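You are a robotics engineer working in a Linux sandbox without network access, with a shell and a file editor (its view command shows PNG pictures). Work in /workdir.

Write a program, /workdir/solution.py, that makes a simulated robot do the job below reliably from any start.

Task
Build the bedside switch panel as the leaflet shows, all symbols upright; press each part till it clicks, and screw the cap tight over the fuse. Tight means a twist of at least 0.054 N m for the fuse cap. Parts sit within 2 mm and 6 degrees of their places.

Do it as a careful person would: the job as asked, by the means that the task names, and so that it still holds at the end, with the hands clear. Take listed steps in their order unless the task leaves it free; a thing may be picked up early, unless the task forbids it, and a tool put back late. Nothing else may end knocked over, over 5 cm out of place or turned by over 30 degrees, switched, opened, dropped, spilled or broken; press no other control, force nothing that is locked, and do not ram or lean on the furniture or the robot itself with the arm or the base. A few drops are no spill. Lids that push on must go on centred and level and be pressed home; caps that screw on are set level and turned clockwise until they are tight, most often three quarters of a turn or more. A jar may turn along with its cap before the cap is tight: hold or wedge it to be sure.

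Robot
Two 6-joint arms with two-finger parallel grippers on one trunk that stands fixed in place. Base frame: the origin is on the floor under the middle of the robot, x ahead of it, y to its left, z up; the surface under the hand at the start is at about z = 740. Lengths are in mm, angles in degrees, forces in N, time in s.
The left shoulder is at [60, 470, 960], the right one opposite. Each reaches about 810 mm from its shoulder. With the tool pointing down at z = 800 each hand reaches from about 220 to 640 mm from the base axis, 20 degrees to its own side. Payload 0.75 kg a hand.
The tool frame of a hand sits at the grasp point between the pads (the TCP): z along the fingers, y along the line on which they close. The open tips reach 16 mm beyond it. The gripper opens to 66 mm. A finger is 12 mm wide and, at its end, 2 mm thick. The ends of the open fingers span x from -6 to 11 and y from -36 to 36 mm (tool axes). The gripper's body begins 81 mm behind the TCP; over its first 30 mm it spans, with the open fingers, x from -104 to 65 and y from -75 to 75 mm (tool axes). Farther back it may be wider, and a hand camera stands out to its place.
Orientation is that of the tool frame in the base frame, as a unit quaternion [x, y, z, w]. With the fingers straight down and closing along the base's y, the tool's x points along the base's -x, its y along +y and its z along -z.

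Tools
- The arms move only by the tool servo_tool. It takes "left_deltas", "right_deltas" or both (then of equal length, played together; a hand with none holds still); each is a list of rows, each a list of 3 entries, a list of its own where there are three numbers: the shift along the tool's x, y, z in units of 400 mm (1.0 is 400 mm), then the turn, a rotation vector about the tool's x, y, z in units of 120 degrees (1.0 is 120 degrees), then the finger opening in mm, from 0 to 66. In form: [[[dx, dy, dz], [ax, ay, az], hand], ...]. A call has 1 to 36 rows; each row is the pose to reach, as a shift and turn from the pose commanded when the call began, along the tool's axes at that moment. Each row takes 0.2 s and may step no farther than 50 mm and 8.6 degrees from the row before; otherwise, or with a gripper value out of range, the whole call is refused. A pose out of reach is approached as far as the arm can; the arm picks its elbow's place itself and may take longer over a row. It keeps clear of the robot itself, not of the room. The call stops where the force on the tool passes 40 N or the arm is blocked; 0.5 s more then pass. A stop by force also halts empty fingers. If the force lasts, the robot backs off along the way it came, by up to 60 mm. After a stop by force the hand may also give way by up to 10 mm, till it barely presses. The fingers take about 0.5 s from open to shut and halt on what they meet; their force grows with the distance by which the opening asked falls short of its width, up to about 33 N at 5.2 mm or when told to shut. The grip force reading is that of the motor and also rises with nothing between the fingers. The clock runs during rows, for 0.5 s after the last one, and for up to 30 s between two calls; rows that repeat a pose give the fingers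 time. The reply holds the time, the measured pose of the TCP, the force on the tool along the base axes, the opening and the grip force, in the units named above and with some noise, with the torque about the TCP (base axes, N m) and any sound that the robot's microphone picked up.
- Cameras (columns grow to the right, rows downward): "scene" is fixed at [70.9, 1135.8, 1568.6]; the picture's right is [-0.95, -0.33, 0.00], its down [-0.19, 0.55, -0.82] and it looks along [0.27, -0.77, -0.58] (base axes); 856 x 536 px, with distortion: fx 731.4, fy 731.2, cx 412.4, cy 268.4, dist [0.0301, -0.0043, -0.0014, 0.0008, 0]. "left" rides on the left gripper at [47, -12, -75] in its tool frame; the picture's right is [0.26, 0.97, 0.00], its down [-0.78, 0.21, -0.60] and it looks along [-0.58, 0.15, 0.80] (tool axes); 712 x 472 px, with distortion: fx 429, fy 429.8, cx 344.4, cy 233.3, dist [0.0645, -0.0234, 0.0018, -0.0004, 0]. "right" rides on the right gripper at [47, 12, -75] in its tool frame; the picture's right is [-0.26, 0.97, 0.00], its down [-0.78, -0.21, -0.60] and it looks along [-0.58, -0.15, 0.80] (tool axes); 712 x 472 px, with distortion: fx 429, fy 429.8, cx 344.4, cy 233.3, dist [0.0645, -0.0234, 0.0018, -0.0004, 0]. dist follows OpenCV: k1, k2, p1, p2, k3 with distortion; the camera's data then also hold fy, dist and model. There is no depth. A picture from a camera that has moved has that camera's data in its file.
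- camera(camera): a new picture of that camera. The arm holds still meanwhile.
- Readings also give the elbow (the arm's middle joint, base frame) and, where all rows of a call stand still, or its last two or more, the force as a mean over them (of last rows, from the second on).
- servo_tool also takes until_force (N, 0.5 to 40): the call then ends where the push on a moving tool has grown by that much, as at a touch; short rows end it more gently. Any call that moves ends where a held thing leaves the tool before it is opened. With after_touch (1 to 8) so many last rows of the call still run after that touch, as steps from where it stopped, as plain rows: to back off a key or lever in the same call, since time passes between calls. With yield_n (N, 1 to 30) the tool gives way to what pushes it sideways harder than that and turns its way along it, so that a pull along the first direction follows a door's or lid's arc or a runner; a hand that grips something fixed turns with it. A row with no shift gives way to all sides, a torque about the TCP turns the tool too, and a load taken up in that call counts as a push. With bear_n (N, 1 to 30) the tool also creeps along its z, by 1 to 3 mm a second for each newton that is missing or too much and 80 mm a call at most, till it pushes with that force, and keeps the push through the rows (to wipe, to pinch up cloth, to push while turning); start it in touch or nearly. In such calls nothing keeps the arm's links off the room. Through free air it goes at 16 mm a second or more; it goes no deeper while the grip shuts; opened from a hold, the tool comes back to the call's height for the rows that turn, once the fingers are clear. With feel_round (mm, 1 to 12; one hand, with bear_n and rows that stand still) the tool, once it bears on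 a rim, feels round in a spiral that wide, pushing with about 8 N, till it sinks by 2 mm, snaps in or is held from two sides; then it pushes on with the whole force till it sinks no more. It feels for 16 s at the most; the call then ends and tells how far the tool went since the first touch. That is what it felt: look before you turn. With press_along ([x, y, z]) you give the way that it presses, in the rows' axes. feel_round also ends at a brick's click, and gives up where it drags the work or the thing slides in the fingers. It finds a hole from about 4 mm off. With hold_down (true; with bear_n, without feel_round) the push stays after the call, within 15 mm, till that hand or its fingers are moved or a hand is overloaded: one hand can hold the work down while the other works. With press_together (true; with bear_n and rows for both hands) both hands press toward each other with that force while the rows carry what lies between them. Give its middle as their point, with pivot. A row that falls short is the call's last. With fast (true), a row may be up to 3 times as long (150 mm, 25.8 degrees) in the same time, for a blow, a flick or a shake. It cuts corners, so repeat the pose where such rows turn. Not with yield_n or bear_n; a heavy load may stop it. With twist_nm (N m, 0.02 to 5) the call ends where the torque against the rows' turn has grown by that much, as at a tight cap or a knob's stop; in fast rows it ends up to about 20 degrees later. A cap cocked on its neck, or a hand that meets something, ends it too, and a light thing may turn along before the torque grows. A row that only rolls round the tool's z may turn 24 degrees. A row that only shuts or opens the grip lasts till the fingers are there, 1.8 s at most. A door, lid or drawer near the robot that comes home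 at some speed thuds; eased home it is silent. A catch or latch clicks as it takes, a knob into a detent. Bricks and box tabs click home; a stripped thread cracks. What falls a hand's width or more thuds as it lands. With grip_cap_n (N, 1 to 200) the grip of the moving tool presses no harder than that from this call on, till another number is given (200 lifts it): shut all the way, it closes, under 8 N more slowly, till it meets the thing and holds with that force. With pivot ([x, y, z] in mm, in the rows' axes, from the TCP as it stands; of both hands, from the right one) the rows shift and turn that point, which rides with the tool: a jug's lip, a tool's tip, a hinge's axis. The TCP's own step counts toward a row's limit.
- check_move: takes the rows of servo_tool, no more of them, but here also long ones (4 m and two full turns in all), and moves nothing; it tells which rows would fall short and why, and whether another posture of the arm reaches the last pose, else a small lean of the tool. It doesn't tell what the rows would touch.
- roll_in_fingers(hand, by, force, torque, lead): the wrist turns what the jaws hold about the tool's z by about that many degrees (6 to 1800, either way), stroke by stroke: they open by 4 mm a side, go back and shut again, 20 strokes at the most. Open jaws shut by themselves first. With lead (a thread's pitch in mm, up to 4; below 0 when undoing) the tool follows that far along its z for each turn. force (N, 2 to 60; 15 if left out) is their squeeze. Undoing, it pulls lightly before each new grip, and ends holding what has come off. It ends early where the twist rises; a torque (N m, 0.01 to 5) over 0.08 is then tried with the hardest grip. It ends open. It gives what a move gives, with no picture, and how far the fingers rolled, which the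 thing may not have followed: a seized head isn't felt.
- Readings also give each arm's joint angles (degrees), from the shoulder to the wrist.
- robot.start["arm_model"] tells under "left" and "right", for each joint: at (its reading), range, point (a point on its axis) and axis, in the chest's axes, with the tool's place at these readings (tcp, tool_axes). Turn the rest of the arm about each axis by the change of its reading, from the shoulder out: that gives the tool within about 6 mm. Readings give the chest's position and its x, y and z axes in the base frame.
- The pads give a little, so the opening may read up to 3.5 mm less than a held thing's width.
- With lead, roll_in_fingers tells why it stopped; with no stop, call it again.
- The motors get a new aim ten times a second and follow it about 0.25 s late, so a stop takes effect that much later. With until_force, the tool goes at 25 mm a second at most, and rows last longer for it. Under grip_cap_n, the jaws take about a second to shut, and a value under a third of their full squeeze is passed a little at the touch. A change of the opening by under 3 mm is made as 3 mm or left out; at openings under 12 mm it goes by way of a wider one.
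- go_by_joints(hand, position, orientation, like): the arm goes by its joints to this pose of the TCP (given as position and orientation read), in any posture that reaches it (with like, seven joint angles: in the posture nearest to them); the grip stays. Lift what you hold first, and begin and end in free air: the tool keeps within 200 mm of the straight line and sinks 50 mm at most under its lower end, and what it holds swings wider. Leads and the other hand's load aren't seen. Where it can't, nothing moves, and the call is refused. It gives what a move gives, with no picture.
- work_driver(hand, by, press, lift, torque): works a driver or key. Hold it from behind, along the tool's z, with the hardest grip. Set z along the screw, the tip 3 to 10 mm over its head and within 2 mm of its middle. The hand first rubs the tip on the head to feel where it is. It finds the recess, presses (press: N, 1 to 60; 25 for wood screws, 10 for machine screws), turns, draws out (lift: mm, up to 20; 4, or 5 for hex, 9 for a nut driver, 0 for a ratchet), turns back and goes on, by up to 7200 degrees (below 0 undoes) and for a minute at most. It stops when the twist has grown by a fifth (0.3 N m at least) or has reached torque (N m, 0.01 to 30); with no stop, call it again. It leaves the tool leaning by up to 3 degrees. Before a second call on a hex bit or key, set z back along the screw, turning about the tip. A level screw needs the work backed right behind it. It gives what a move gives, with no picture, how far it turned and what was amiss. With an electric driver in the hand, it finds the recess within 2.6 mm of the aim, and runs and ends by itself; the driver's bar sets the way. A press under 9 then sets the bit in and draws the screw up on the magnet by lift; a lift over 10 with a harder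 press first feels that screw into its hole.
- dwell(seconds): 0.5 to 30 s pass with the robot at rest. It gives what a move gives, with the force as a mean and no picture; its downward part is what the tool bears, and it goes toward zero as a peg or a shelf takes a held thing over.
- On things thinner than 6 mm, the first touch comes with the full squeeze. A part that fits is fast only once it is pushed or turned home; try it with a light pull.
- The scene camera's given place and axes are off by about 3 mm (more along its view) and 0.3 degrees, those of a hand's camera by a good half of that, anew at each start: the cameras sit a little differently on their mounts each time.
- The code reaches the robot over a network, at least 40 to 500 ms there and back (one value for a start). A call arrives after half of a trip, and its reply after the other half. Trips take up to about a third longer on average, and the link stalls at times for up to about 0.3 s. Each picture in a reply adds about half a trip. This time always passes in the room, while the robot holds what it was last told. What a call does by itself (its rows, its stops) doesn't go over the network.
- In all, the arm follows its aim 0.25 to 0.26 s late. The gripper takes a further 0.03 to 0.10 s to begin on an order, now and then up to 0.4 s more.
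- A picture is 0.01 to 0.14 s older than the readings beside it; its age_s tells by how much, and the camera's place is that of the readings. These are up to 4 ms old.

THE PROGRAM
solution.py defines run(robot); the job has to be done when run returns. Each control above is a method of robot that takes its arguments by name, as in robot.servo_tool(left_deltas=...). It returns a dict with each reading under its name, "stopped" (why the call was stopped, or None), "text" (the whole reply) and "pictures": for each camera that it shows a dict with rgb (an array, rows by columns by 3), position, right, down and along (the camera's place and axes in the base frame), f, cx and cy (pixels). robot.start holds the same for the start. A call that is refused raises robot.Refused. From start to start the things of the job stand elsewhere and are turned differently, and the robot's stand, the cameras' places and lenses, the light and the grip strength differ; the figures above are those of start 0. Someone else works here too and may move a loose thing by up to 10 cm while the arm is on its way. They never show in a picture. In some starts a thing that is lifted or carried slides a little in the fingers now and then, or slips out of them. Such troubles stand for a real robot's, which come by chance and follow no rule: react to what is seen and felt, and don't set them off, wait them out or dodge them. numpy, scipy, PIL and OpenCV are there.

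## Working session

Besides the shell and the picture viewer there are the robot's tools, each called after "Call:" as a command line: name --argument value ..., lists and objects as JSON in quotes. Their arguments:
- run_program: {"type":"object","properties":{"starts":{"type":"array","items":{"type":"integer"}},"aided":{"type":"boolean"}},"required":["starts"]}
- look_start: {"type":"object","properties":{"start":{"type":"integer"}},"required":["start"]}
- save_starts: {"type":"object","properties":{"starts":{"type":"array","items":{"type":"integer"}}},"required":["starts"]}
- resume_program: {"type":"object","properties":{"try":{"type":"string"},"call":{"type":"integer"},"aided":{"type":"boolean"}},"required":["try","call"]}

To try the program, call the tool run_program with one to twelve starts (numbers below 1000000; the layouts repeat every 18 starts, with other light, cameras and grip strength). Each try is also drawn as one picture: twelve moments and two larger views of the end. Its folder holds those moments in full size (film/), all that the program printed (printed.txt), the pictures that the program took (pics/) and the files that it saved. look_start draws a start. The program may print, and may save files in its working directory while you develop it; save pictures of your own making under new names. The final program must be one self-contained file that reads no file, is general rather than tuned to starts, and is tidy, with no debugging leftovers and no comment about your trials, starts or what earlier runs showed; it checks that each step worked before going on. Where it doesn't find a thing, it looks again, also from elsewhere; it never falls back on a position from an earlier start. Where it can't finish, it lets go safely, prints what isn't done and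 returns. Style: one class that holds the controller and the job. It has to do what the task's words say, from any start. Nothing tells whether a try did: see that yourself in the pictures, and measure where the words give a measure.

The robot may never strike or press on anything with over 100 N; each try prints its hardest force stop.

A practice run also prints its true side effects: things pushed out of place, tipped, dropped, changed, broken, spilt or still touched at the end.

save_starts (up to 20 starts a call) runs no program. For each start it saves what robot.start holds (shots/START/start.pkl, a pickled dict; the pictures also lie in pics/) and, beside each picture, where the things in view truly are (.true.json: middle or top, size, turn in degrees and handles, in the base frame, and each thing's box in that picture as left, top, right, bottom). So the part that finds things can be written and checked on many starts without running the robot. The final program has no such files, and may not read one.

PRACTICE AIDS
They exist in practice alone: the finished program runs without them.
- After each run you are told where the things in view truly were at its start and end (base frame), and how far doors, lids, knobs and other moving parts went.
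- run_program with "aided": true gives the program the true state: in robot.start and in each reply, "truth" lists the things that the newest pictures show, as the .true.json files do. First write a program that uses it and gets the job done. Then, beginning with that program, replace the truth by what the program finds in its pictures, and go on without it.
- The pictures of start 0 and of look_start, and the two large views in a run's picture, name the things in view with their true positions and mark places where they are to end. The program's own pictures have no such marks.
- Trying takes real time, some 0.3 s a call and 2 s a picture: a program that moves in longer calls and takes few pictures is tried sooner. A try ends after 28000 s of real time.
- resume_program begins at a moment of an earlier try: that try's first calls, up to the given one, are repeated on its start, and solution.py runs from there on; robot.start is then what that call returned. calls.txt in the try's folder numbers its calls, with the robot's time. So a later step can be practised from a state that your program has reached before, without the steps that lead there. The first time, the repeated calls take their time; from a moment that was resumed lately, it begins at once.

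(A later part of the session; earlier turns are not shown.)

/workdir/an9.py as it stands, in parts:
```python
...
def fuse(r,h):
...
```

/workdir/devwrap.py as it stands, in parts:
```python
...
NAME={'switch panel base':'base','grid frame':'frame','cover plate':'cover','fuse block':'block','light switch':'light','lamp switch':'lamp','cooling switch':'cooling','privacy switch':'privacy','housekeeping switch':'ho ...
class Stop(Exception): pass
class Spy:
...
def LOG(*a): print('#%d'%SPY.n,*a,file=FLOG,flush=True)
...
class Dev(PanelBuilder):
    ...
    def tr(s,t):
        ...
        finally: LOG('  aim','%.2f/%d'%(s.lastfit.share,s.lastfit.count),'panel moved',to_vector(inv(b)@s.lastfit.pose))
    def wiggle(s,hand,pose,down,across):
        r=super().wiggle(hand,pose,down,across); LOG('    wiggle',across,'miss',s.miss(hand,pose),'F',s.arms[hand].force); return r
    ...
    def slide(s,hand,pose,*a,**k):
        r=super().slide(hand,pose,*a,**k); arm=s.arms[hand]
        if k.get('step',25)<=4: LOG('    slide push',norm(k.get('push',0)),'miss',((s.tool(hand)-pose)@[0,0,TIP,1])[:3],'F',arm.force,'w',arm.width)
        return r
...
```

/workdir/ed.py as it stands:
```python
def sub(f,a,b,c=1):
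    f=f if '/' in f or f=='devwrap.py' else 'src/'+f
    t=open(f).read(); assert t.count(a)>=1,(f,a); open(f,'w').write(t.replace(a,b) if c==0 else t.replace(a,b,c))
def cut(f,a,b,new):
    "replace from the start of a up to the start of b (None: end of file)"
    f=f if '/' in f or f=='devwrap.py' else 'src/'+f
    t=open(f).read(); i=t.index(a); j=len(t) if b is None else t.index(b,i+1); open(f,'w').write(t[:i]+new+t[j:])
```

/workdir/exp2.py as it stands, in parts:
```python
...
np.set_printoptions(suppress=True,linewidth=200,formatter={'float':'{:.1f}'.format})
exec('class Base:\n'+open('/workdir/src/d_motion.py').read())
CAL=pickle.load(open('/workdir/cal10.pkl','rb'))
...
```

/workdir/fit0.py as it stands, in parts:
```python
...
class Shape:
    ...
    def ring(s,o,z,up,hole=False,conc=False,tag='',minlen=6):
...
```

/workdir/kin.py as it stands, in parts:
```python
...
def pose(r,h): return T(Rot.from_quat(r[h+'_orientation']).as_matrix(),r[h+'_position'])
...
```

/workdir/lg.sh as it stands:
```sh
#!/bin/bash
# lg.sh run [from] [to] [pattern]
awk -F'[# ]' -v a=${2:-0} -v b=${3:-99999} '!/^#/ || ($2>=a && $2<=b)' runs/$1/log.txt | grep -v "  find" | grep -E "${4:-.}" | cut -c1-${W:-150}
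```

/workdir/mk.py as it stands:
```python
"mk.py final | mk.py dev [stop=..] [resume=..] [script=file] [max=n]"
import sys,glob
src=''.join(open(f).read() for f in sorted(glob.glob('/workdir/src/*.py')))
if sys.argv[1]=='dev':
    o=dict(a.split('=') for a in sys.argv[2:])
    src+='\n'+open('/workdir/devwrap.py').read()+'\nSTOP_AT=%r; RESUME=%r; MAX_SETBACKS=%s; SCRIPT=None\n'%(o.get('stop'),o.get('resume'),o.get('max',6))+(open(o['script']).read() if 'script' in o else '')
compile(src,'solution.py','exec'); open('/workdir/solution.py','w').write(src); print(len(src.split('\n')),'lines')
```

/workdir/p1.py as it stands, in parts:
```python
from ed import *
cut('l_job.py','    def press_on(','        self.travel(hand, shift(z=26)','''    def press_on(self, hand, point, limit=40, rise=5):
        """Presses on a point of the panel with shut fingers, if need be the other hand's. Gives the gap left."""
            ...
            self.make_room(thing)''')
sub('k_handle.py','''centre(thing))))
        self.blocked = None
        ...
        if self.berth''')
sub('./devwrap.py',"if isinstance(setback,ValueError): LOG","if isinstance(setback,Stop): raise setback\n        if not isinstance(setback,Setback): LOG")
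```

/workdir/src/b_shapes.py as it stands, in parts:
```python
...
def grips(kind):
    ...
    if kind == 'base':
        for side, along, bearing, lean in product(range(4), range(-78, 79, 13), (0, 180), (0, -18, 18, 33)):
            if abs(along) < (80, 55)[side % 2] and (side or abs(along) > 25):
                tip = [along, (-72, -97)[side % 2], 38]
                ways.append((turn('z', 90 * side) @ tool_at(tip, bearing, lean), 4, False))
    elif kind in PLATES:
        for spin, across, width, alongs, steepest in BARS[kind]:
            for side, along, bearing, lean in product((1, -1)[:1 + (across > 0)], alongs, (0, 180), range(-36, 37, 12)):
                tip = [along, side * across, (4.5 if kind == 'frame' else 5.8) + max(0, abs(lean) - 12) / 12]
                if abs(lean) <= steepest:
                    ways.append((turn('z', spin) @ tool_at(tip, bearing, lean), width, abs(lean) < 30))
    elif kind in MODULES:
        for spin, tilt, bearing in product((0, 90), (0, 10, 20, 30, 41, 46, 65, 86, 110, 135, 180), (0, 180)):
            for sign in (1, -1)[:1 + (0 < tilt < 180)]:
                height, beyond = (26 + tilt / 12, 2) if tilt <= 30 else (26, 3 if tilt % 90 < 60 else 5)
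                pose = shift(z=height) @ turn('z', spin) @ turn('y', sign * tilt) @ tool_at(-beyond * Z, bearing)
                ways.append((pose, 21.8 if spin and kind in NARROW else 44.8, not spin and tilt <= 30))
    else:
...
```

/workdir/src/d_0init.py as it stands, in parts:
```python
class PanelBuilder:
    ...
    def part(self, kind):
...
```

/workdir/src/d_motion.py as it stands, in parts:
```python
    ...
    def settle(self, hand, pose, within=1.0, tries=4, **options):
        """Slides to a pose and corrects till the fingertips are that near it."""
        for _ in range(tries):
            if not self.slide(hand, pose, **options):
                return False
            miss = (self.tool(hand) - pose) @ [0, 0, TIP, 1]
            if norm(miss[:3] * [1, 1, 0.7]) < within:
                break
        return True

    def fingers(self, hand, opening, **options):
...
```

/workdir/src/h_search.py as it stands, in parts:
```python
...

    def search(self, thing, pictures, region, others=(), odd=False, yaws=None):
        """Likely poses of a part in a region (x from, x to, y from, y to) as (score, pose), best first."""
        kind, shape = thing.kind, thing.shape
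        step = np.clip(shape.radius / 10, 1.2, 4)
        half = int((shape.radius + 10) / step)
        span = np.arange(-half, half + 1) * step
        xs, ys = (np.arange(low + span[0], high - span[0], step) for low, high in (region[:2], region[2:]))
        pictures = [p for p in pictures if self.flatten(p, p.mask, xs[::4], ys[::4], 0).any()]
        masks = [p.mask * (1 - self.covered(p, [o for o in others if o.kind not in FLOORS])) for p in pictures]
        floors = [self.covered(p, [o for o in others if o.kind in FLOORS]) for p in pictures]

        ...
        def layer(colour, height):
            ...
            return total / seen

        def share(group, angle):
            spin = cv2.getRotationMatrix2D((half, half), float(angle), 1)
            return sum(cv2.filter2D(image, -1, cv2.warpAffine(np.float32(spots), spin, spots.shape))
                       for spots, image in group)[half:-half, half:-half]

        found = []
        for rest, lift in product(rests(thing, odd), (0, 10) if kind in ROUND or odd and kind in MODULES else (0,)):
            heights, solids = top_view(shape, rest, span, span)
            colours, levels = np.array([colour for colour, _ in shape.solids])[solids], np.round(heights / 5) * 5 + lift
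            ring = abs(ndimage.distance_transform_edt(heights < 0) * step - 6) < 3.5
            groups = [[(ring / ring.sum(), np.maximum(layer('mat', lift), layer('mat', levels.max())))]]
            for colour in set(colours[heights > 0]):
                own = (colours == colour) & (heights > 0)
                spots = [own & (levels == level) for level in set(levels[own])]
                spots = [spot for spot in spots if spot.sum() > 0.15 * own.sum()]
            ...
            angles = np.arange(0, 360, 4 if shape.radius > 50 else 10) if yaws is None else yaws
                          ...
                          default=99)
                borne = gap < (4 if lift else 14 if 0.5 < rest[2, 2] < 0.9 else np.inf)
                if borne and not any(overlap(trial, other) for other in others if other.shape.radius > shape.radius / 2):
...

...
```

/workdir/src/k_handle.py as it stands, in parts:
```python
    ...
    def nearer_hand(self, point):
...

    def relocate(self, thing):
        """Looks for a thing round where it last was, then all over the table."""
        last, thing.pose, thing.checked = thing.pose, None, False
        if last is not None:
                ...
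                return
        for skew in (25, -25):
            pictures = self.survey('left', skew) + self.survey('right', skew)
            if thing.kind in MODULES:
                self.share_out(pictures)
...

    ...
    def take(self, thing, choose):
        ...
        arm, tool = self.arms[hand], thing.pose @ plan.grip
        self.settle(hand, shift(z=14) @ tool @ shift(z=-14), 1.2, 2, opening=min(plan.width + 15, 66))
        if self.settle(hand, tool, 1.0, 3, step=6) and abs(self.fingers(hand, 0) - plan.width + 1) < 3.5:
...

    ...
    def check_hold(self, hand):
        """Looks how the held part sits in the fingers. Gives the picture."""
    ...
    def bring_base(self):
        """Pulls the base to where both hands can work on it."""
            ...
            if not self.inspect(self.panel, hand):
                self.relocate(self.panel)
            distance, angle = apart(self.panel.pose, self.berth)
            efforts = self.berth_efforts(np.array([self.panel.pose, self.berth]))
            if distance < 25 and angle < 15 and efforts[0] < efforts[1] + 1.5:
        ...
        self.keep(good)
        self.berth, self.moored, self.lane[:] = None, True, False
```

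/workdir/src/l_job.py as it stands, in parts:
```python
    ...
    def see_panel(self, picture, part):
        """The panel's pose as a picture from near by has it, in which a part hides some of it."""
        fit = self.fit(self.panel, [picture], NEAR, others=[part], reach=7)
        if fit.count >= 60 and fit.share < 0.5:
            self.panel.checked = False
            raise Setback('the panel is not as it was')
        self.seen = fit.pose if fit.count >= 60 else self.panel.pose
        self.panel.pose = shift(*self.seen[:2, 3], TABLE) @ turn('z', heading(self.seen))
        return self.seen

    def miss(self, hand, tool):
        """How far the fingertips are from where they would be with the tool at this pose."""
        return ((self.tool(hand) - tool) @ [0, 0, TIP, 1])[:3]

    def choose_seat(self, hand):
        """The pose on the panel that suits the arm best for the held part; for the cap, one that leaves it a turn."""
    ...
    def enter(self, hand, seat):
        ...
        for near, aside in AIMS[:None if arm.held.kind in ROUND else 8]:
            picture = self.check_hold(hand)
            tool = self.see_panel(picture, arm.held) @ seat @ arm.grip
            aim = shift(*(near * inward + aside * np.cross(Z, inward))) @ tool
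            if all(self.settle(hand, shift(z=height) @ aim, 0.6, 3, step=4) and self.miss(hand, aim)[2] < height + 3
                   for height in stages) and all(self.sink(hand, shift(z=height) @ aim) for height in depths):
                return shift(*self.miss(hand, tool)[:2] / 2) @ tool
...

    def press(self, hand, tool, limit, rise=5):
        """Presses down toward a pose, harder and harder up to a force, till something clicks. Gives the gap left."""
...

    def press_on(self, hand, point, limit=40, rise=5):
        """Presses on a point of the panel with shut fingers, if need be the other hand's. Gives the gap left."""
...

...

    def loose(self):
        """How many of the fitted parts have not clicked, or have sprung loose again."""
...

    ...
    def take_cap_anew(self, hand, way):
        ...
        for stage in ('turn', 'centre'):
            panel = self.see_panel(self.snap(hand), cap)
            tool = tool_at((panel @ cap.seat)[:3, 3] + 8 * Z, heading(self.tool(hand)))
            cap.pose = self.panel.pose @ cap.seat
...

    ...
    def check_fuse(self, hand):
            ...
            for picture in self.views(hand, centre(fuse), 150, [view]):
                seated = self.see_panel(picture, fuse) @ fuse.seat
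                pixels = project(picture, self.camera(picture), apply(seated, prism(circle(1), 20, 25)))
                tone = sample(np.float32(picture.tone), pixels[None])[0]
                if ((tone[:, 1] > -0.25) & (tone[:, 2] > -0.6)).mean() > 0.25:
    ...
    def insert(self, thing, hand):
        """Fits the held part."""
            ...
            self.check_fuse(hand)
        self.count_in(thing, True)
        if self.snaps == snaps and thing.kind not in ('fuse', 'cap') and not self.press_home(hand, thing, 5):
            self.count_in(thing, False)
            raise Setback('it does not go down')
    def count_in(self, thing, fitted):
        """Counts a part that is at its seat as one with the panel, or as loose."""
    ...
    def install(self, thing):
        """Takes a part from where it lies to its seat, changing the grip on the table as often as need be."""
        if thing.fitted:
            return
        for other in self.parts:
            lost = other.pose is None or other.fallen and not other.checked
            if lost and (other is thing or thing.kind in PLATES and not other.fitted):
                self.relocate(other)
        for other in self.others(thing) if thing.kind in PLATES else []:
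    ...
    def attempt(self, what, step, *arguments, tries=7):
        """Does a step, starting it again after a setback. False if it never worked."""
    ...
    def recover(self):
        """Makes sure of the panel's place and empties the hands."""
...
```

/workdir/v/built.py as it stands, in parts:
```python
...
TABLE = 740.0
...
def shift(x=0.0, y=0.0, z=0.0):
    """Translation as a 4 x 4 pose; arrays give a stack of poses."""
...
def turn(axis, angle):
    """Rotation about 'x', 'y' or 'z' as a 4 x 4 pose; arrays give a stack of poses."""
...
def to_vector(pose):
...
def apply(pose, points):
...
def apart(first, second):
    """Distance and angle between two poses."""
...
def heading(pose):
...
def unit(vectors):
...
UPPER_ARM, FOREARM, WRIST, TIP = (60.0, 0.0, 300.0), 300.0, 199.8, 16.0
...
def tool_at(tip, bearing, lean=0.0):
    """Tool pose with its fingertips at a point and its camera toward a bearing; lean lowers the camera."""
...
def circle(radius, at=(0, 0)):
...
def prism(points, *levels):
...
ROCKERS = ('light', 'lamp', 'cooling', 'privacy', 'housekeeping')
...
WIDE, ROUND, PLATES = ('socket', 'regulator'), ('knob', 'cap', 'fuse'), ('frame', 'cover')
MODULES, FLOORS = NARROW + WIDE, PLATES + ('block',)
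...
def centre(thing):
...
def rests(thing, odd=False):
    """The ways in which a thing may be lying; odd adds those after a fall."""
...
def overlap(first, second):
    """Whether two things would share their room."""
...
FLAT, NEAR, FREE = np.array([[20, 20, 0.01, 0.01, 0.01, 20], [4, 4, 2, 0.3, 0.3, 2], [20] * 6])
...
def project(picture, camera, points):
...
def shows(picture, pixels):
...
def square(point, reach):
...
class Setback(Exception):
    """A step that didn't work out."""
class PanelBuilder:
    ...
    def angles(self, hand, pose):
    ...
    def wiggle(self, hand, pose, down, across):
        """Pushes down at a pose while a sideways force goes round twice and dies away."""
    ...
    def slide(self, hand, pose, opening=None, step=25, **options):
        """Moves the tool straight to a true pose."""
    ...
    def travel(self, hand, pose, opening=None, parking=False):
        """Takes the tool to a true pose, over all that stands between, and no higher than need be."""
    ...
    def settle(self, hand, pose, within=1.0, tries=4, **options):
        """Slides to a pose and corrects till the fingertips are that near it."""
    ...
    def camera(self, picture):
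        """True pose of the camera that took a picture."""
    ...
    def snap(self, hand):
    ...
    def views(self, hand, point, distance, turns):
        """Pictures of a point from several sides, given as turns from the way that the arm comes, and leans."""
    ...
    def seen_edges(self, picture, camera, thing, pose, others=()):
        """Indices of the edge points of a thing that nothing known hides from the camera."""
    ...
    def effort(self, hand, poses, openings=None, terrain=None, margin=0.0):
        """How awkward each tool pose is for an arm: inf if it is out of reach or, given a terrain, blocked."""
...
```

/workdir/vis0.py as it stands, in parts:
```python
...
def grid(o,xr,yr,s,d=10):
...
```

```bash
cd /workdir && cp -r src src_bak_055 && cat > e1.py <<'E'
from ed import *
# --- search on the panel
sub('h_search.py','''    def search(self, thing, pictures, region, others=(), odd=False, yaws=None):
        """Likely poses of a part in a region (x from, x to, y from, y to) as (score, pose), best first."""
''','''    def search(self, thing, pictures, region, others=(), odd=False, yaws=None, aloft=False):
        """Likely poses of a part in a region (x from, x to, y from, y to) as (score, pose), best first.
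        odd: it may have fallen; aloft: it lies on the panel."""
''')
sub('h_search.py','''        for rest, lift in product(rests(thing, odd), (0, 10) if kind in ROUND or odd and kind in MODULES else (0,)):
''','''        lifts = (20, 45, 58, 68) if aloft else (0, 10) if kind in ROUND or odd and kind in MODULES else (0,)
        for rest, lift in product(rests(thing, odd), lifts):
''')
sub('h_search.py','''            groups = [[(ring / ring.sum(), np.maximum(layer('mat', lift), layer('mat', levels.max())))]]
''','''            around = 1 - layer(colours[heights == heights.max()][0], levels.max()) if aloft \\
                else np.maximum(layer('mat', lift), layer('mat', levels.max()))
            groups = [[(ring / ring.sum(), around)]]
''')
sub('h_search.py','''                borne = gap < (4 if lift else''','''                borne = aloft or gap < (4 if lift else''')
sub('k_handle.py','''    def relocate(self, thing):
        """Looks for a thing round where it last was, then all over the table."""
''','''    def find_aloft(self, thing, hand, guess):
        """Looks for a part that lies loose on the panel, first at a guessed pose. Gives a picture that shows it."""
        pictures = self.views(hand, centre(self.panel) + 25 * Z, 260, ((-50, -10), (50, -10), (0, 0)))
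        for stage in ('guess', 'search') if pictures else ():
            poses = [guess]
            if stage == 'search':
                region = square(centre(self.panel), 100 + thing.shape.radius / 2)
                poses = [pose for _, pose in self.search(thing, pictures, region, odd=True, aloft=True)[:12]]
            fits = [self.fit(thing, pictures, FREE, pose, [self.panel], reach=10) for pose in poses]
            fits = [self.fit(thing, pictures, FREE, fit.pose, [self.panel]) for fit in fits]
            for fit in sorted(fits, key=lambda fit: -fit.share):
                found = Record(shape=thing.shape, pose=fit.pose)
                if fit.count > 60 and fit.share > 0.6 and not overlap(found, self.panel):
                    thing.pose, thing.checked, thing.known = fit.pose, True, False
                    return pictures[-1]
        return None

    def relocate(self, thing):
        """Looks for a thing round where it last was, on the panel if it has fallen, then all over the table."""
''')
sub('k_handle.py','''                return
        for skew in (25, -25):
''','''                return
        if thing.fallen and self.find_aloft(thing, self.nearer_hand(centre(self.panel)), self.panel.pose @ thing.seat):
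            return
        for skew in (25, -25):
''')
# --- peek
sub('l_job.py','''        """The panel's pose as a picture from near by has it, in which a part hides some of it."""
        fit = self.fit(self.panel, [picture], NEAR, others=[part], reach=7)
        if fit.count >= 60 and fit.share < 0.5:
            self.panel.checked = False
            raise Setback('the panel is not as it was')
        self.seen = fit.pose if fit.count >= 60 else self.panel.pose
        self.panel.pose = shift(*self.seen[:2, 3], TABLE) @ turn('z', heading(self.seen))
        return self.seen
''','''        """Takes the panel's pose from a picture in which a part hides some of it. False if too little shows."""
        fit = self.fit(self.panel, [picture], NEAR, others=[part], reach=7)
        if fit.count >= 60 and fit.share < 0.5:
            self.panel.checked = False
            raise Setback('the panel is not as it was')
        self.seen = fit.pose if fit.count >= 60 else self.panel.pose
        self.panel.pose = shift(*self.seen[:2, 3], TABLE) @ turn('z', heading(self.seen))
        return fit.count >= 60

    def peek(self, hand, picture):
        """Looks at the panel from aside, past a held part that hides it in a picture, and comes back."""
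        held, start = self.arms[hand].held, self.tool(hand)
        moves = np.array([shift(*move) for move in product(range(-120, 121, 60), range(-120, 121, 60), (30, 70))])
        moves = moves[np.isfinite(self.effort(hand, moves @ start))]
        shown = [len(self.seen_edges(picture, move @ self.camera(picture), self.panel, self.panel.pose,
                                     [Record(shape=held.shape, pose=move @ held.pose)])) for move in moves]
        self.travel(hand, moves[np.argmax(np.minimum(shown, 150) - norm(moves[:, :3, 3], axis=1) / 4)] @ start)
        self.see_panel(self.snap(hand), held)
        self.travel(hand, start)
''')
sub('l_job.py','''            picture = self.check_hold(hand)
            tool = self.see_panel(picture, arm.held) @ seat @ arm.grip
''','''            picture = self.check_hold(hand)
            if not self.see_panel(picture, arm.held):
                self.peek(hand, picture)
            tool = self.seen @ seat @ arm.grip
''')
sub('l_job.py','''            panel = self.see_panel(self.snap(hand), cap)
            tool = tool_at((panel @ cap.seat)[:3, 3]''','''            self.see_panel(self.snap(hand), cap)
            tool = tool_at((self.seen @ cap.seat)[:3, 3]''')
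sub('l_job.py','''                seated = self.see_panel(picture, fuse) @ fuse.seat
                pixels = project(picture, self.camera(picture), apply(seated, prism(circle(1), 20, 25)))
''','''                self.see_panel(picture, fuse)
                pixels = project(picture, self.camera(picture), apply(self.seen @ fuse.seat, prism(circle(1), 20, 25)))
''')
# --- pressing and dragging
cut('l_job.py','    def press_on(self','    def loose(self)','''    def point_at(self, hand, point):
        """Brings shut fingers over a point of the panel, if need be the other hand's. Gives the hand and its pose."""
        bearings, leans = (grid.ravel() for grid in np.meshgrid(np.arange(0, 360, 15), (0, -12, 12, 25)))
        for hand, panel in ((hand, self.seen), (self.other(hand), self.panel.pose)):
            poses = shift(z=7 * np.sin(np.radians(abs(leans)))) @ tool_at(apply(panel, point)[0], bearings, leans)
            cost = self.effort(hand, poses) + abs(self.angles(hand, poses) - self.arms[hand].q).sum(-1) / 300
            if np.isfinite(cost).any():
                tool = poses[np.nanargmin(cost + abs(leans) / 20)]
                self.travel(hand, shift(z=26) @ tool, 0)
                self.settle(hand, shift(z=14) @ tool, 1.2, 2, step=7)
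                return hand, tool
        raise Setback('that is out of reach')

    def press_on(self, hand, point, limit=40, rise=5, wiggles=(4, 6, 8)):
        """Presses on a point of the panel, wiggling what stands too high there. Gives the gap left."""
        snaps, (hand, tool) = self.snaps, self.point_at(hand, point)
        self.slide(hand, tool, step=3, push=-2 * Z)
        for across in wiggles:
            if self.miss(hand, tool)[2] > 6:
                self.wiggle(hand, shift(z=5) @ tool, 5, across)
        gap = self.miss(hand, tool)[2]
        if gap <= 6 and self.snaps == snaps:
            gap = self.press(hand, tool, limit, rise)
        self.slide(hand, shift(z=35) @ tool, step=15)
        return gap

    def press_home(self, hand, thing, tries):
        """Presses on a part that stands in its seat till something clicks. False if it stands too high for that."""
        snaps, top = self.snaps, thing.shape.corners[:, 2].max() - 1.6 * (thing.kind in ROCKERS)
        for x, rise in ((0, 5), (0, 13), (45, 13), (-45, 13), (0, 22))[:tries]:
            point = apply(thing.seat, np.array([x * (thing.kind in PLATES), 0, top]))[0]
            if self.snaps == snaps and self.press_on(hand, point, 40, rise, (4, 6, 8) * (thing.kind not in PLATES)) > 6:
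                return False
        return True

    def square_up(self, hand, plate):
        """Looks how a plate lies on the panel and drags it with the fingertips till it has sunk into its seat."""
        points = prism([(0, 0), (-50, 0), (50, 0)], plate.shape.corners[:, 2].max())
        for _ in range(6):
            picture = self.find_aloft(plate, hand, plate.pose)
            if not picture or not self.see_panel(picture, plate):
                break
            seats = self.seats(plate, np.eye(4))
            lying = inv(self.seen) @ plate.pose
            at = apply(lying, points)
            off = at - apply(seats[apart(seats, lying)[1].argmin()], points)
            if norm(off, axis=1).max() > 20:
                break
            if off[:, 2].max() < 3.5 and norm(off[:, :2], axis=1).max() < 2:
                return
            k = np.argmax(norm(off[:, :2], axis=1) + [0.7, 0, 0])
            finger, tool = self.point_at(hand, at[k])
            self.slide(finger, tool, step=3, push=-4 * Z)
            way = -self.seen[:3, :3] @ (off[k] * [1, 1, 0])
            tool = shift(*way) @ self.tool(finger)
            self.slide(finger, tool, step=0.7, push=2 * unit(way) - 5 * Z)
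            self.wiggle(finger, tool, 5, 3)
            self.slide(finger, shift(z=35) @ tool, step=15)
        raise Setback('it lies askew')

''')
sub('l_job.py','''        self.count_in(thing, True)
        if self.snaps == snaps and thing.kind not in ('fuse', 'cap') and not self.press_home(hand, thing, 5):
''','''        if self.snaps == snaps and thing.kind in PLATES:
            thing.fallen = True
            self.square_up(hand, thing)
        self.count_in(thing, True)
        if self.snaps == snaps and thing.kind not in ('fuse', 'cap') and not self.press_home(hand, thing, 5):
''')
sub('l_job.py','''        if thing.fitted:
            return
        for other in self.parts:
''','''        if thing.fitted:
            return
        if not self.moored:
            self.bring_base()
        for other in self.parts:
''')
sub('l_job.py','''            self.relocate(self.panel)
        for hand, arm''','''            self.relocate(self.panel)
            self.moored = self.part('frame').fitted or apart(self.panel.pose, self.mooring)[0] < 25
        for hand, arm''')
sub('k_handle.py','''        self.berth, self.moored, self.lane[:] = None, True, False
''','''        self.berth, self.mooring, self.moored, self.lane[:] = None, self.panel.pose, True, False
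''')
E
python3 e1.py; grep -n "moored\|berth" src/d_0init.py src/j_plan.py src/k_handle.py src/l_job.py | cut -c1-170
```

```text
src/d_0init.py:22:        self.moored = False  # whether the base has come to where it is worked on
src/d_0init.py:26:        self.berth = None  # where the panel is to go, till it is there
src/j_plan.py:35:        goal = (self.panel.pose if self.berth is None else self.berth)[:3, 3]
src/j_plan.py:57:        holding = self.fitting_efforts(thing, ways, self.panel.pose if self.berth is None else self.berth)
src/j_plan.py:80:    def berth_efforts(self, berths):
src/j_plan.py:82:        cost = np.zeros(len(berths))
src/j_plan.py:87:            efforts = self.fitting_efforts(thing, ways, berths).min(-1)
src/j_plan.py:92:    def choose_berth(self):
src/j_plan.py:95:        berths = np.array([shift(x, y, TABLE) @ turn('z', heading(self.panel.pose) + angle)
src/j_plan.py:97:        distance, angle = apart(self.panel.pose, berths)
src/j_plan.py:98:        cost = self.berth_efforts(berths) + distance / 150 + angle / 40
src/j_plan.py:102:            way = np.array([between(self.panel.pose, berths[index], share) for share in np.linspace(0.2, 1, 5)])
src/j_plan.py:105:        return berths[cost.argmin()]
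src/k_handle.py:207:        """The grip on a wall of the base from which a straight pull, which lets it swing, ends nearest to its berth."""
src/k_handle.py:211:        pull = (apply(self.berth, points) - apply(self.panel.pose, points)) / 24
src/k_handle.py:218:        cost = apart(way[-1], self.berth)[1] / 5 + 0.1 * self.crossings(way[::4], terrain.heights > 0).sum(0)
src/k_handle.py:229:            way = [Record(shape=self.panel.shape, pose=pose) for pose in (*way[::2], *line(way[-1], self.berth, 15, 5))]
src/k_handle.py:242:        if self.berth is None:
src/k_handle.py:243:            self.berth = self.choose_berth()
src/k_handle.py:254:            distance, angle = apart(self.panel.pose, self.berth)
src/k_handle.py:255:            efforts = self.berth_efforts(np.array([self.panel.pose, self.berth]))
src/k_handle.py:266:        self.berth, self.mooring, self.moored, self.lane[:] = None, self.panel.pose, True, False
src/l_job.py:259:        if not self.moored:
src/l_job.py:327:        if self.moored and not self.panel.checked:
src/l_job.py:329:            self.moored = self.part('frame').fitted or apart(self.panel.pose, self.mooring)[0] < 25
src/l_job.py:343:        ready = ready and (self.moored or self.attempt('base', self.bring_base))
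```

```bash
cd /workdir && cat > e2.py <<'E'
from ed import *
sub('l_job.py',"self.part('frame').fitted or apart(self.panel.pose, self.mooring)[0] < 25","self.part('frame').fitted  # a bare base is pulled back")
sub('k_handle.py',"self.berth, self.mooring, self.moored, self.lane[:] = None, self.panel.pose, True, False","self.berth, self.moored, self.lane[:] = None, True, False")
sub('k_handle.py','''                found = Record(shape=thing.shape, pose=fit.pose)
                if fit.count > 60 and fit.share > 0.6 and not overlap(found, self.panel):
''','''                twin = thing.kind not in PLATES and overlap(Record(shape=thing.shape, pose=fit.pose), self.panel)
                if fit.count > 60 and fit.share > 0.6 and not twin:
''')
sub('l_job.py','''            if norm(off, axis=1).max() > 20:
                break
            if off[:, 2].max() < 3.5 and norm(off[:, :2], axis=1).max() < 2:
                return
            k = np.argmax(norm(off[:, :2], axis=1) + [0.7, 0, 0])
''','''            aside, sunk = norm(off[:, :2], axis=1), off[:, 2].max() < 3.5
            if sunk and aside.max() < 2:
                return
            if aside.max() > 15:
                break
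            k = np.argmax(aside + [0.7, 0, 0])
''')
sub('l_job.py','''            self.wiggle(finger, tool, 5, 3)
''','''            if not sunk:
                self.wiggle(finger, tool, 5, 3)
''')
sub('./devwrap.py',"k.get('step',25)<=4:","k.get('step',25)<=SLIDES:")
sub('./devwrap.py',"class Stop(Exception): pass","SLIDES=4\nclass Stop(Exception): pass")
sub('./devwrap.py',"    def wiggle(s,","""    def find_aloft(s,t,hand,guess):
        t0=time.time(); r=super().find_aloft(t,hand,guess); LOG('  aloft',t.kind,bool(r),'%.2f/%d'%(s.lastfit.share,s.lastfit.count),'off',to_vector(inv(s.panel.pose@t.seat)@t.pose) if r else '',s.tr(t)); return r
    def fingers(s,hand,*a,**k):
        r=super().fingers(hand,*a,**k)
        if SLIDES>4: LOG('    fingers',r)
        return r
    def wiggle(s,""")
E
python3 e2.py; echo "SLIDES=25" > s1.py; python3 mk.py dev resume=055_start12/ck_183.pkl stop=light script=s1.py
```

```text
2034 lines
```

Call:
resume_program --try "055_start12" --call 183 --aided true

```text
start 12: the program ran to its end; ended at 513 s after 108 calls; force stops 0; side effects: none; picture: runs/056_start12/film.png
truly, at the start (base frame, mm): switch panel base middle [572.0, -90.0, 766.0], turned -93.0 degrees; fuse middle [424.0, -394.0, 756.0], turned -97.0 degrees; grid frame middle [564.0, 144.0, 745.0], turned -90.0 degrees; light switch middle [447.0, 264.0, 751.0], turned -68.0 degrees; light switch middle [438.0, -103.0, 751.0], turned -28.0 degrees; lamp switch middle [313.0, -61.0, 751.0], turned 132.0 degrees; cooling switch middle [423.0, -251.0, 751.0], turned -9.0 degrees; fan regulator middle [621.0, -272.0, 761.0], turned 66.0 degrees; socket module middle [428.0, 163.0, 755.0], turned 39.0 degrees; charger module middle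 [512.0, -279.0, 751.0], turned -52.0 degrees; privacy switch middle [357.0, 252.0, 751.0], turned 141.0 degrees; housekeeping switch middle [377.0, -99.0, 751.0], turned -46.0 degrees; fuse holder middle [370.0, 14.0, 751.0], turned -176.0 degrees; fuse cap middle [361.0, -191.0, 749.0], turned -32.0 degrees; cover plate middle [617.0, -424.0, 745.0], turned 164.0 degrees; regulator knob middle [328.0, -310.0, 747.0], turned -109.0 degrees
truly, at the end (base frame, mm): switch panel base middle [391.0, -52.0, 766.0], turned -96.0 degrees; fuse middle [424.0, -394.0, 756.0], turned -97.0 degrees; grid frame middle [391.0, -52.0, 793.0], turned -96.0 degrees; light switch middle [447.0, 264.0, 751.0], turned -68.0 degrees; light switch middle [389.0, -309.0, 758.0], turned 117.0 degrees; lamp switch middle [480.0, -356.0, 758.0], turned -100.0 degrees; cooling switch middle [423.0, -251.0, 751.0], turned -9.0 degrees; fan regulator middle [621.0, -272.0, 761.0], turned 66.0 degrees; socket module middle [428.0, 163.0, 755.0], turned 39.0 degrees; charger module middle [512.0, -279.0, 751.0], turned -52.0 degrees; privacy switch middle [357.0, 252.0, 751.0], turned 141.0 degrees; housekeeping switch middle [318.0, -250.0, 758.0], turned 119.0 degrees; fuse holder middle [338.0, 111.0, 751.0], turned 40.0 degrees; fuse cap middle [362.0, -234.0, 749.0], turned -124.0 degrees; cover plate middle [617.0, -424.0, 745.0], turned 164.0 degrees; regulator knob middle [328.0, -310.0, 747.0], turned -109.0 degrees
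frame the fingers missed it
frame the fingers missed it
frame the panel is not as it was
stopped
```

```bash
cd /workdir && W=150 ./lg.sh 056_start12 183 300 | head -110
```

```text
#183   plan frame left lean 24 q [23.0 57.0 59.0 29.0 57.0 -80.0] -> None 0.1s
#185   observe frame True 0.86/394 [567.2 148.2 0.0] y-89.6 t0.0  moved 0.7 0.0 | true frame d=[3.2 4.2 0.5] y-90 t0 z740.0
#186     slide push 0.0 miss [-2.6 -0.7 -2.0] F [-9.5 4.8 2.2] w 43.7
#187     slide push 0.0 miss [2.1 2.8 -0.4] F [-11.0 3.4 1.5] w 43.7
#188     slide push 0.0 miss [5.9 0.6 9.4] F [-10.1 5.3 8.6] w 44.0
#189     slide push 0.0 miss [6.0 0.6 9.4] F [5.2 0.1 16.4] w 44.0
#190     slide push 0.0 miss [5.9 0.6 9.4] F [1.6 2.0 15.4] w 43.7
#191     fingers 0.0
#192     fingers 43.7
#193     slide push 0.0 miss [-1.0 -1.5 -2.7] F [12.0 -6.2 -3.6] w 43.7
#193 !! SETBACK <run_path>.Setback: the fingers missed it
#193 ==== take frame real 10 sim 357
#193   plan frame left lean 24 q [23.0 57.0 59.0 29.0 57.0 -80.0] -> None 0.1s
#195   observe frame True 0.90/402 [570.7 139.8 0.0] y-90.6 t0.0  moved 9.2 1.0 | true frame d=[3.7 4.8 0.5] y-91 t0 z740.0
#195   plan frame left lean 24 q [24.0 59.0 55.0 28.0 59.0 -79.0] -> None 0.1s
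#196     slide push 0.0 miss [-4.3 -1.9 -4.1] F [-11.6 5.4 2.0] w 43.7
#197     slide push 0.0 miss [-0.0 0.7 -0.8] F [1.0 -0.7 -3.9] w 43.7
#198     slide push 0.0 miss [4.4 -1.1 9.1] F [-9.7 6.4 13.6] w 44.0
#199     slide push 0.0 miss [5.0 -1.3 9.1] F [-4.7 4.2 12.4] w 44.0
#200     slide push 0.0 miss [5.0 -1.6 9.1] F [1.5 -0.4 14.1] w 44.0
#201     fingers 0.0
#202     fingers 44.3
#203     slide push 0.0 miss [-0.5 -0.0 -3.6] F [4.5 -1.9 -4.8] w 44.3
#203 !! SETBACK <run_path>.Setback: the fingers missed it
#203 ==== take frame real 20 sim 369
#203   plan frame left lean 24 q [24.0 59.0 55.0 28.0 59.0 -79.0] -> None 0.0s
#205   observe frame True 0.86/421 [588.4 129.8 0.0] y-89.5 t0.0  moved 20.3 1.1 | true frame d=[3.4 4.8 0.5] y-90 t0 z740.0
#205   plan frame left lean 12 q [29.0 51.0 68.0 15.0 56.0 -68.0] -> None 0.5s
#207   observe frame True 0.85/375 [588.6 130.6 0.0] y-89.4 t0.0  moved 0.8 0.0 | true frame d=[3.6 5.6 0.5] y-90 t0 z740.0
#208     slide push 0.0 miss [-2.1 -0.9 -1.1] F [-7.3 4.5 1.9] w 34.0
#209     slide push 0.0 miss [-0.1 0.8 -1.1] F [-5.5 2.7 0.8] w 34.0
#210     slide push 0.0 miss [-0.1 1.5 0.2] F [-8.3 5.0 2.6] w 34.0
#211     slide push 0.0 miss [-0.2 0.8 0.1] F [11.7 -5.5 -4.3] w 34.0
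#212     fingers 17.8
#212 ==== insert frame real 29 sim 379
#214   hold frame w 17.8 0.71/166 [0.4 0.3 0.3 0.1 0.0 0.2] | true frame d=[4.8 3.1 0.8] y-99 t0 z806.0
#214   aim 0.26/22 panel moved [0.6 0.4 0.2 -0.0 -0.0 0.2]
#216   aim 0.23/126 panel moved [-4.3 -1.0 -1.1 0.0 -0.0 -0.3]
#216 !! SETBACK <run_path>.Setback: the panel is not as it was
#227   observe base True 0.90/450 [462.4 -99.2 0.0] y-100.3 t0.0  moved 0.3 0.0 | true base d=[4.9 3.9 0.0] y-101 t0 z740.0
#230   hold frame w 17.8 0.76/169 [0.0 -0.2 -0.4 -0.2 -0.1 -0.1] | true frame d=[3.0 4.1 0.8] y-101 t1 z755.0
#231     slide push 0.0 miss [0.0 -0.2 0.9] F [-6.9 3.3 1.9] w 17.8
#232     slide push 0.0 miss [0.8 0.0 0.7] F [-0.7 1.1 3.4] w 17.8
#233     fingers 29.7
#234     slide push 0.0 miss [1.5 -1.1 1.0] F [1.4 -1.4 -4.0] w 29.7
#234 berth [395.0 -45.0 0.0] y-95.2 t0.0
#234   drag right [-60.1 -72.0 53.2] -> [394.8 -45.2 0.0] y-95.3 t0.0
#234 ==== take base real 93 sim 421
#234   drag right [-60.1 -72.0 53.2] -> [394.8 -45.2 0.0] y-95.3 t0.0
#237   observe base True 0.83/157 [462.0 -99.3 0.0] y-100.4 t0.0  moved 0.4 0.0 | true base d=[4.5 3.8 0.0] y-101 t0 z740.0
#238     slide push 0.0 miss [0.0 -0.6 0.6] F [0.4 1.2 2.8] w 18.9
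#239     slide push 0.0 miss [0.2 -0.7 0.4] F [-4.5 -6.9 2.8] w 18.9
#240     fingers 3.8
#242     slide push 0.0 miss [4.9 -4.4 0.3] F [-3.5 -9.2 2.6] w 3.8
#243     slide push 0.0 miss [4.9 -4.0 0.2] F [-3.9 -9.6 2.5] w 3.8
#244     fingers 15.9
#245     slide push 0.0 miss [-4.0 2.3 -1.2] F [0.8 1.5 -4.7] w 15.9
#249   observe base True 0.87/477 [397.0 -49.7 0.0] y-95.8 t0.0  moved 5.0 0.5 | true base d=[4.5 3.4 0.0] y-96 t0 z740.0
#266 calibrate 5 share 1.00 ['[396.9 -49.8 0.0] y-95.7 t0.0']
#266 ==== take frame real 143 sim 477
#266   plan frame left lean 24 q [25.0 57.0 58.0 29.0 62.0 92.0] -> None 0.1s
#268   observe frame True 0.83/380 [550.1 160.3 0.0] y-100.2 t0.0  moved 0.7 0.2 | true frame d=[3.1 5.3 0.5] y-100 t0 z740.0
#269     slide push 0.0 miss [-1.1 -0.4 0.8] F [-8.5 4.7 2.8] w 43.7
#270     slide push 0.0 miss [-0.3 0.3 1.2] F [-10.1 3.6 2.0] w 43.7
#271     slide push 0.0 miss [0.9 -0.5 1.2] F [-9.6 4.9 3.1] w 43.7
#272     slide push 0.0 miss [0.0 -0.1 0.8] F [-4.9 2.2 1.8] w 43.7
#273     fingers 28.4
#273 ==== insert frame real 152 sim 491
#275   hold frame w 28.4 0.84/194 [-0.2 0.2 0.7 0.1 -0.0 -0.1] | true frame d=[4.4 3.3 0.1] y-97 t0 z807.0
#275   aim 0.63/34 panel moved [0.1 0.1 0.4 0.0 -0.0 -0.2]
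#277   aim 0.72/99 panel moved [-0.2 -0.6 0.1 -0.1 -0.0 -0.0]
#279     slide push 0.0 miss [0.6 -0.4 1.2] F [-0.3 0.6 1.3] w 28.4
#280     slide push 0.0 miss [0.2 0.7 -1.4] F [10.2 -13.7 -4.6] w 28.4
#281     slide push 0.0 miss [-0.6 1.5 -1.5] F [-3.0 2.5 -3.4] w 28.4
#282     slide push 0.0 miss [-0.5 0.3 4.2] F [-5.2 8.2 5.4] w 28.4
#283     wiggle 4 miss [0.6 -1.0 -0.0] F [-5.9 7.4 8.9]
#284     slide push 2.0 miss [0.0 -0.0 1.2] F [-8.7 10.4 5.4] w 28.4
#285     slide push 7.0 miss [-0.1 0.1 1.0] F [8.7 -8.9 4.0] w 28.4
#286     slide push 12.0 miss [0.0 -0.1 0.8] F [3.8 -4.4 15.8] w 28.4
#287     slide push 17.0 miss [-0.0 -0.0 0.7] F [-2.3 3.3 20.0] w 28.4
#288     slide push 22.0 miss [-0.0 -0.0 0.6] F [-1.3 2.2 25.1] w 28.4
#289     heard: snap
#290     fingers 37.3
#291     slide push 0.0 miss [0.2 1.2 1.3] F [0.5 -0.5 -4.8] w 37.3
#291 ==== light real 172 sim 513
#291 ==== end real 172 sim 513
#291 cpu 26 rss 255
#291 ==== end real 172 sim 513
```

```bash
cd /workdir && cat > e3.py <<'E'
from ed import *
sub('b_shapes.py','''                tip = [along, side * across, (4.5 if kind == 'frame' else 5.8) + max(0, abs(lean) - 12) / 12]
''','''                tip = [along + (lean if bearing else -lean) / 10, side * across,
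                       (4.5 if kind == 'frame' else 5.8) + max(0, abs(lean) - 12) / 12]
''')
sub('d_motion.py','''        """Slides to a pose and corrects till the fingertips are that near it."""
        for _ in range(tries):
            if not self.slide(hand, pose, **options):
                return False
            miss = (self.tool(hand) - pose) @ [0, 0, TIP, 1]
            if norm(miss[:3] * [1, 1, 0.7]) < within:
                break
        return True
''','''        """Slides to a pose and corrects till the fingertips are that near it. False if they land on something."""
        for _ in range(tries):
            if not self.slide(hand, pose, **options) or self.miss(hand, pose)[2] > 4.5:
                return False
            if norm(self.miss(hand, pose) * [1, 1, 0.7]) < within:
                break
        return True

    def miss(self, hand, tool):
        """How far the fingertips are from where they would be with the tool at this pose."""
        return ((self.tool(hand) - tool) @ [0, 0, TIP, 1])[:3]
''')
sub('l_job.py','''    def miss(self, hand, tool):
        """How far the fingertips are from where they would be with the tool at this pose."""
        return ((self.tool(hand) - tool) @ [0, 0, TIP, 1])[:3]

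''','')
sub('k_handle.py',"shift(z=-14), 1.2, 2, opening","shift(z=-14), 1.2, 3, opening")
E
python3 e3.py; cat > s1.py <<'E'
def SCRIPT(J):
    global AIMS
    AIMS=[BIAS]*16
    c=J.part('cover')
    try: J.insert(c,'right')
    except Setback as e: LOG('setback',e)
    AIMS=[(1.2,0)]*16
    J.attempt('cover',J.install,c,tries=3)
    J.panel.checked=False; J.recover()
BIAS=(1.2,4)
E
python3 mk.py dev resume=055_start9/ck_571.pkl script=s1.py; grep -h "slide push 0.0" runs/05[45]*/log.txt | awk '{gsub(/[\[\]]/,""); if($8>3.5) c++; n++} END{print c,n}'
```

```text
2043 lines
33 760
```

Call:
resume_program --try "055_start9" --call 571 --aided true

```text
start 9: the program ran to its end; ended at 1240 s after 136 calls; force stops 0; side effects: none; picture: runs/057_start9/film.png
truly, at the start (base frame, mm): switch panel base middle [601.0, 118.0, 766.0], turned -84.0 degrees; fuse middle [432.0, -238.0, 756.0], turned -92.0 degrees; grid frame middle [613.0, 367.0, 745.0], turned 84.0 degrees; light switch middle [436.0, 296.0, 751.0], turned 26.0 degrees; light switch middle [347.0, 8.0, 751.0], turned -107.0 degrees; lamp switch middle [474.0, 376.0, 751.0], turned 86.0 degrees; cooling switch middle [464.0, -100.0, 751.0], turned -17.0 degrees; fan regulator middle [445.0, 32.0, 761.0], turned -90.0 degrees; socket module middle [320.0, 404.0, 755.0], turned -20.0 degrees; charger module middle [457.0, 116.0, 751.0], turned -97.0 degrees; privacy switch middle [401.0, 428.0, 751.0], turned 49.0 degrees; housekeeping switch middle [422.0, 210.0, 751.0], turned -96.0 degrees; fuse holder middle [375.0, -77.0, 751.0], turned 171.0 degrees; fuse cap middle [528.0, -35.0, 749.0], turned -179.0 degrees; cover plate middle [609.0, -174.0, 745.0], turned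 -76.0 degrees; regulator knob middle [370.0, -169.0, 747.0], turned 106.0 degrees
truly, at the end (base frame, mm): switch panel base middle [370.0, 18.0, 766.0], turned -89.0 degrees; fuse middle [432.0, -238.0, 756.0], turned -92.0 degrees; grid frame middle [370.0, 18.0, 793.0], turned -89.0 degrees; light switch middle [404.0, 52.0, 795.0], turned -89.0 degrees; light switch middle [404.0, 74.0, 795.0], turned -90.0 degrees; lamp switch middle [405.0, 29.0, 795.0], turned -89.0 degrees; cooling switch middle [405.0, 7.0, 795.0], turned -89.0 degrees; fan regulator middle [405.0, -27.0, 798.0], turned -89.0 degrees; socket module middle [334.0, 62.0, 793.0], turned -90.0 degrees; charger module middle [335.0, 28.0, 793.0], turned -90.0 degrees; privacy switch middle [335.0, 6.0, 795.0], turned -89.0 degrees; housekeeping switch middle [335.0, -17.0, 795.0], turned -89.0 degrees; fuse holder middle [335.0, -39.0, 795.0], turned -90.0 degrees; fuse cap middle [324.0, -141.0, 749.0], turned 80.0 degrees; cover plate middle [370.0, 18.0, 799.0], turned -89.0 degrees; regulator knob middle [370.0, -169.0, 747.0], turned 106.0 degrees
```

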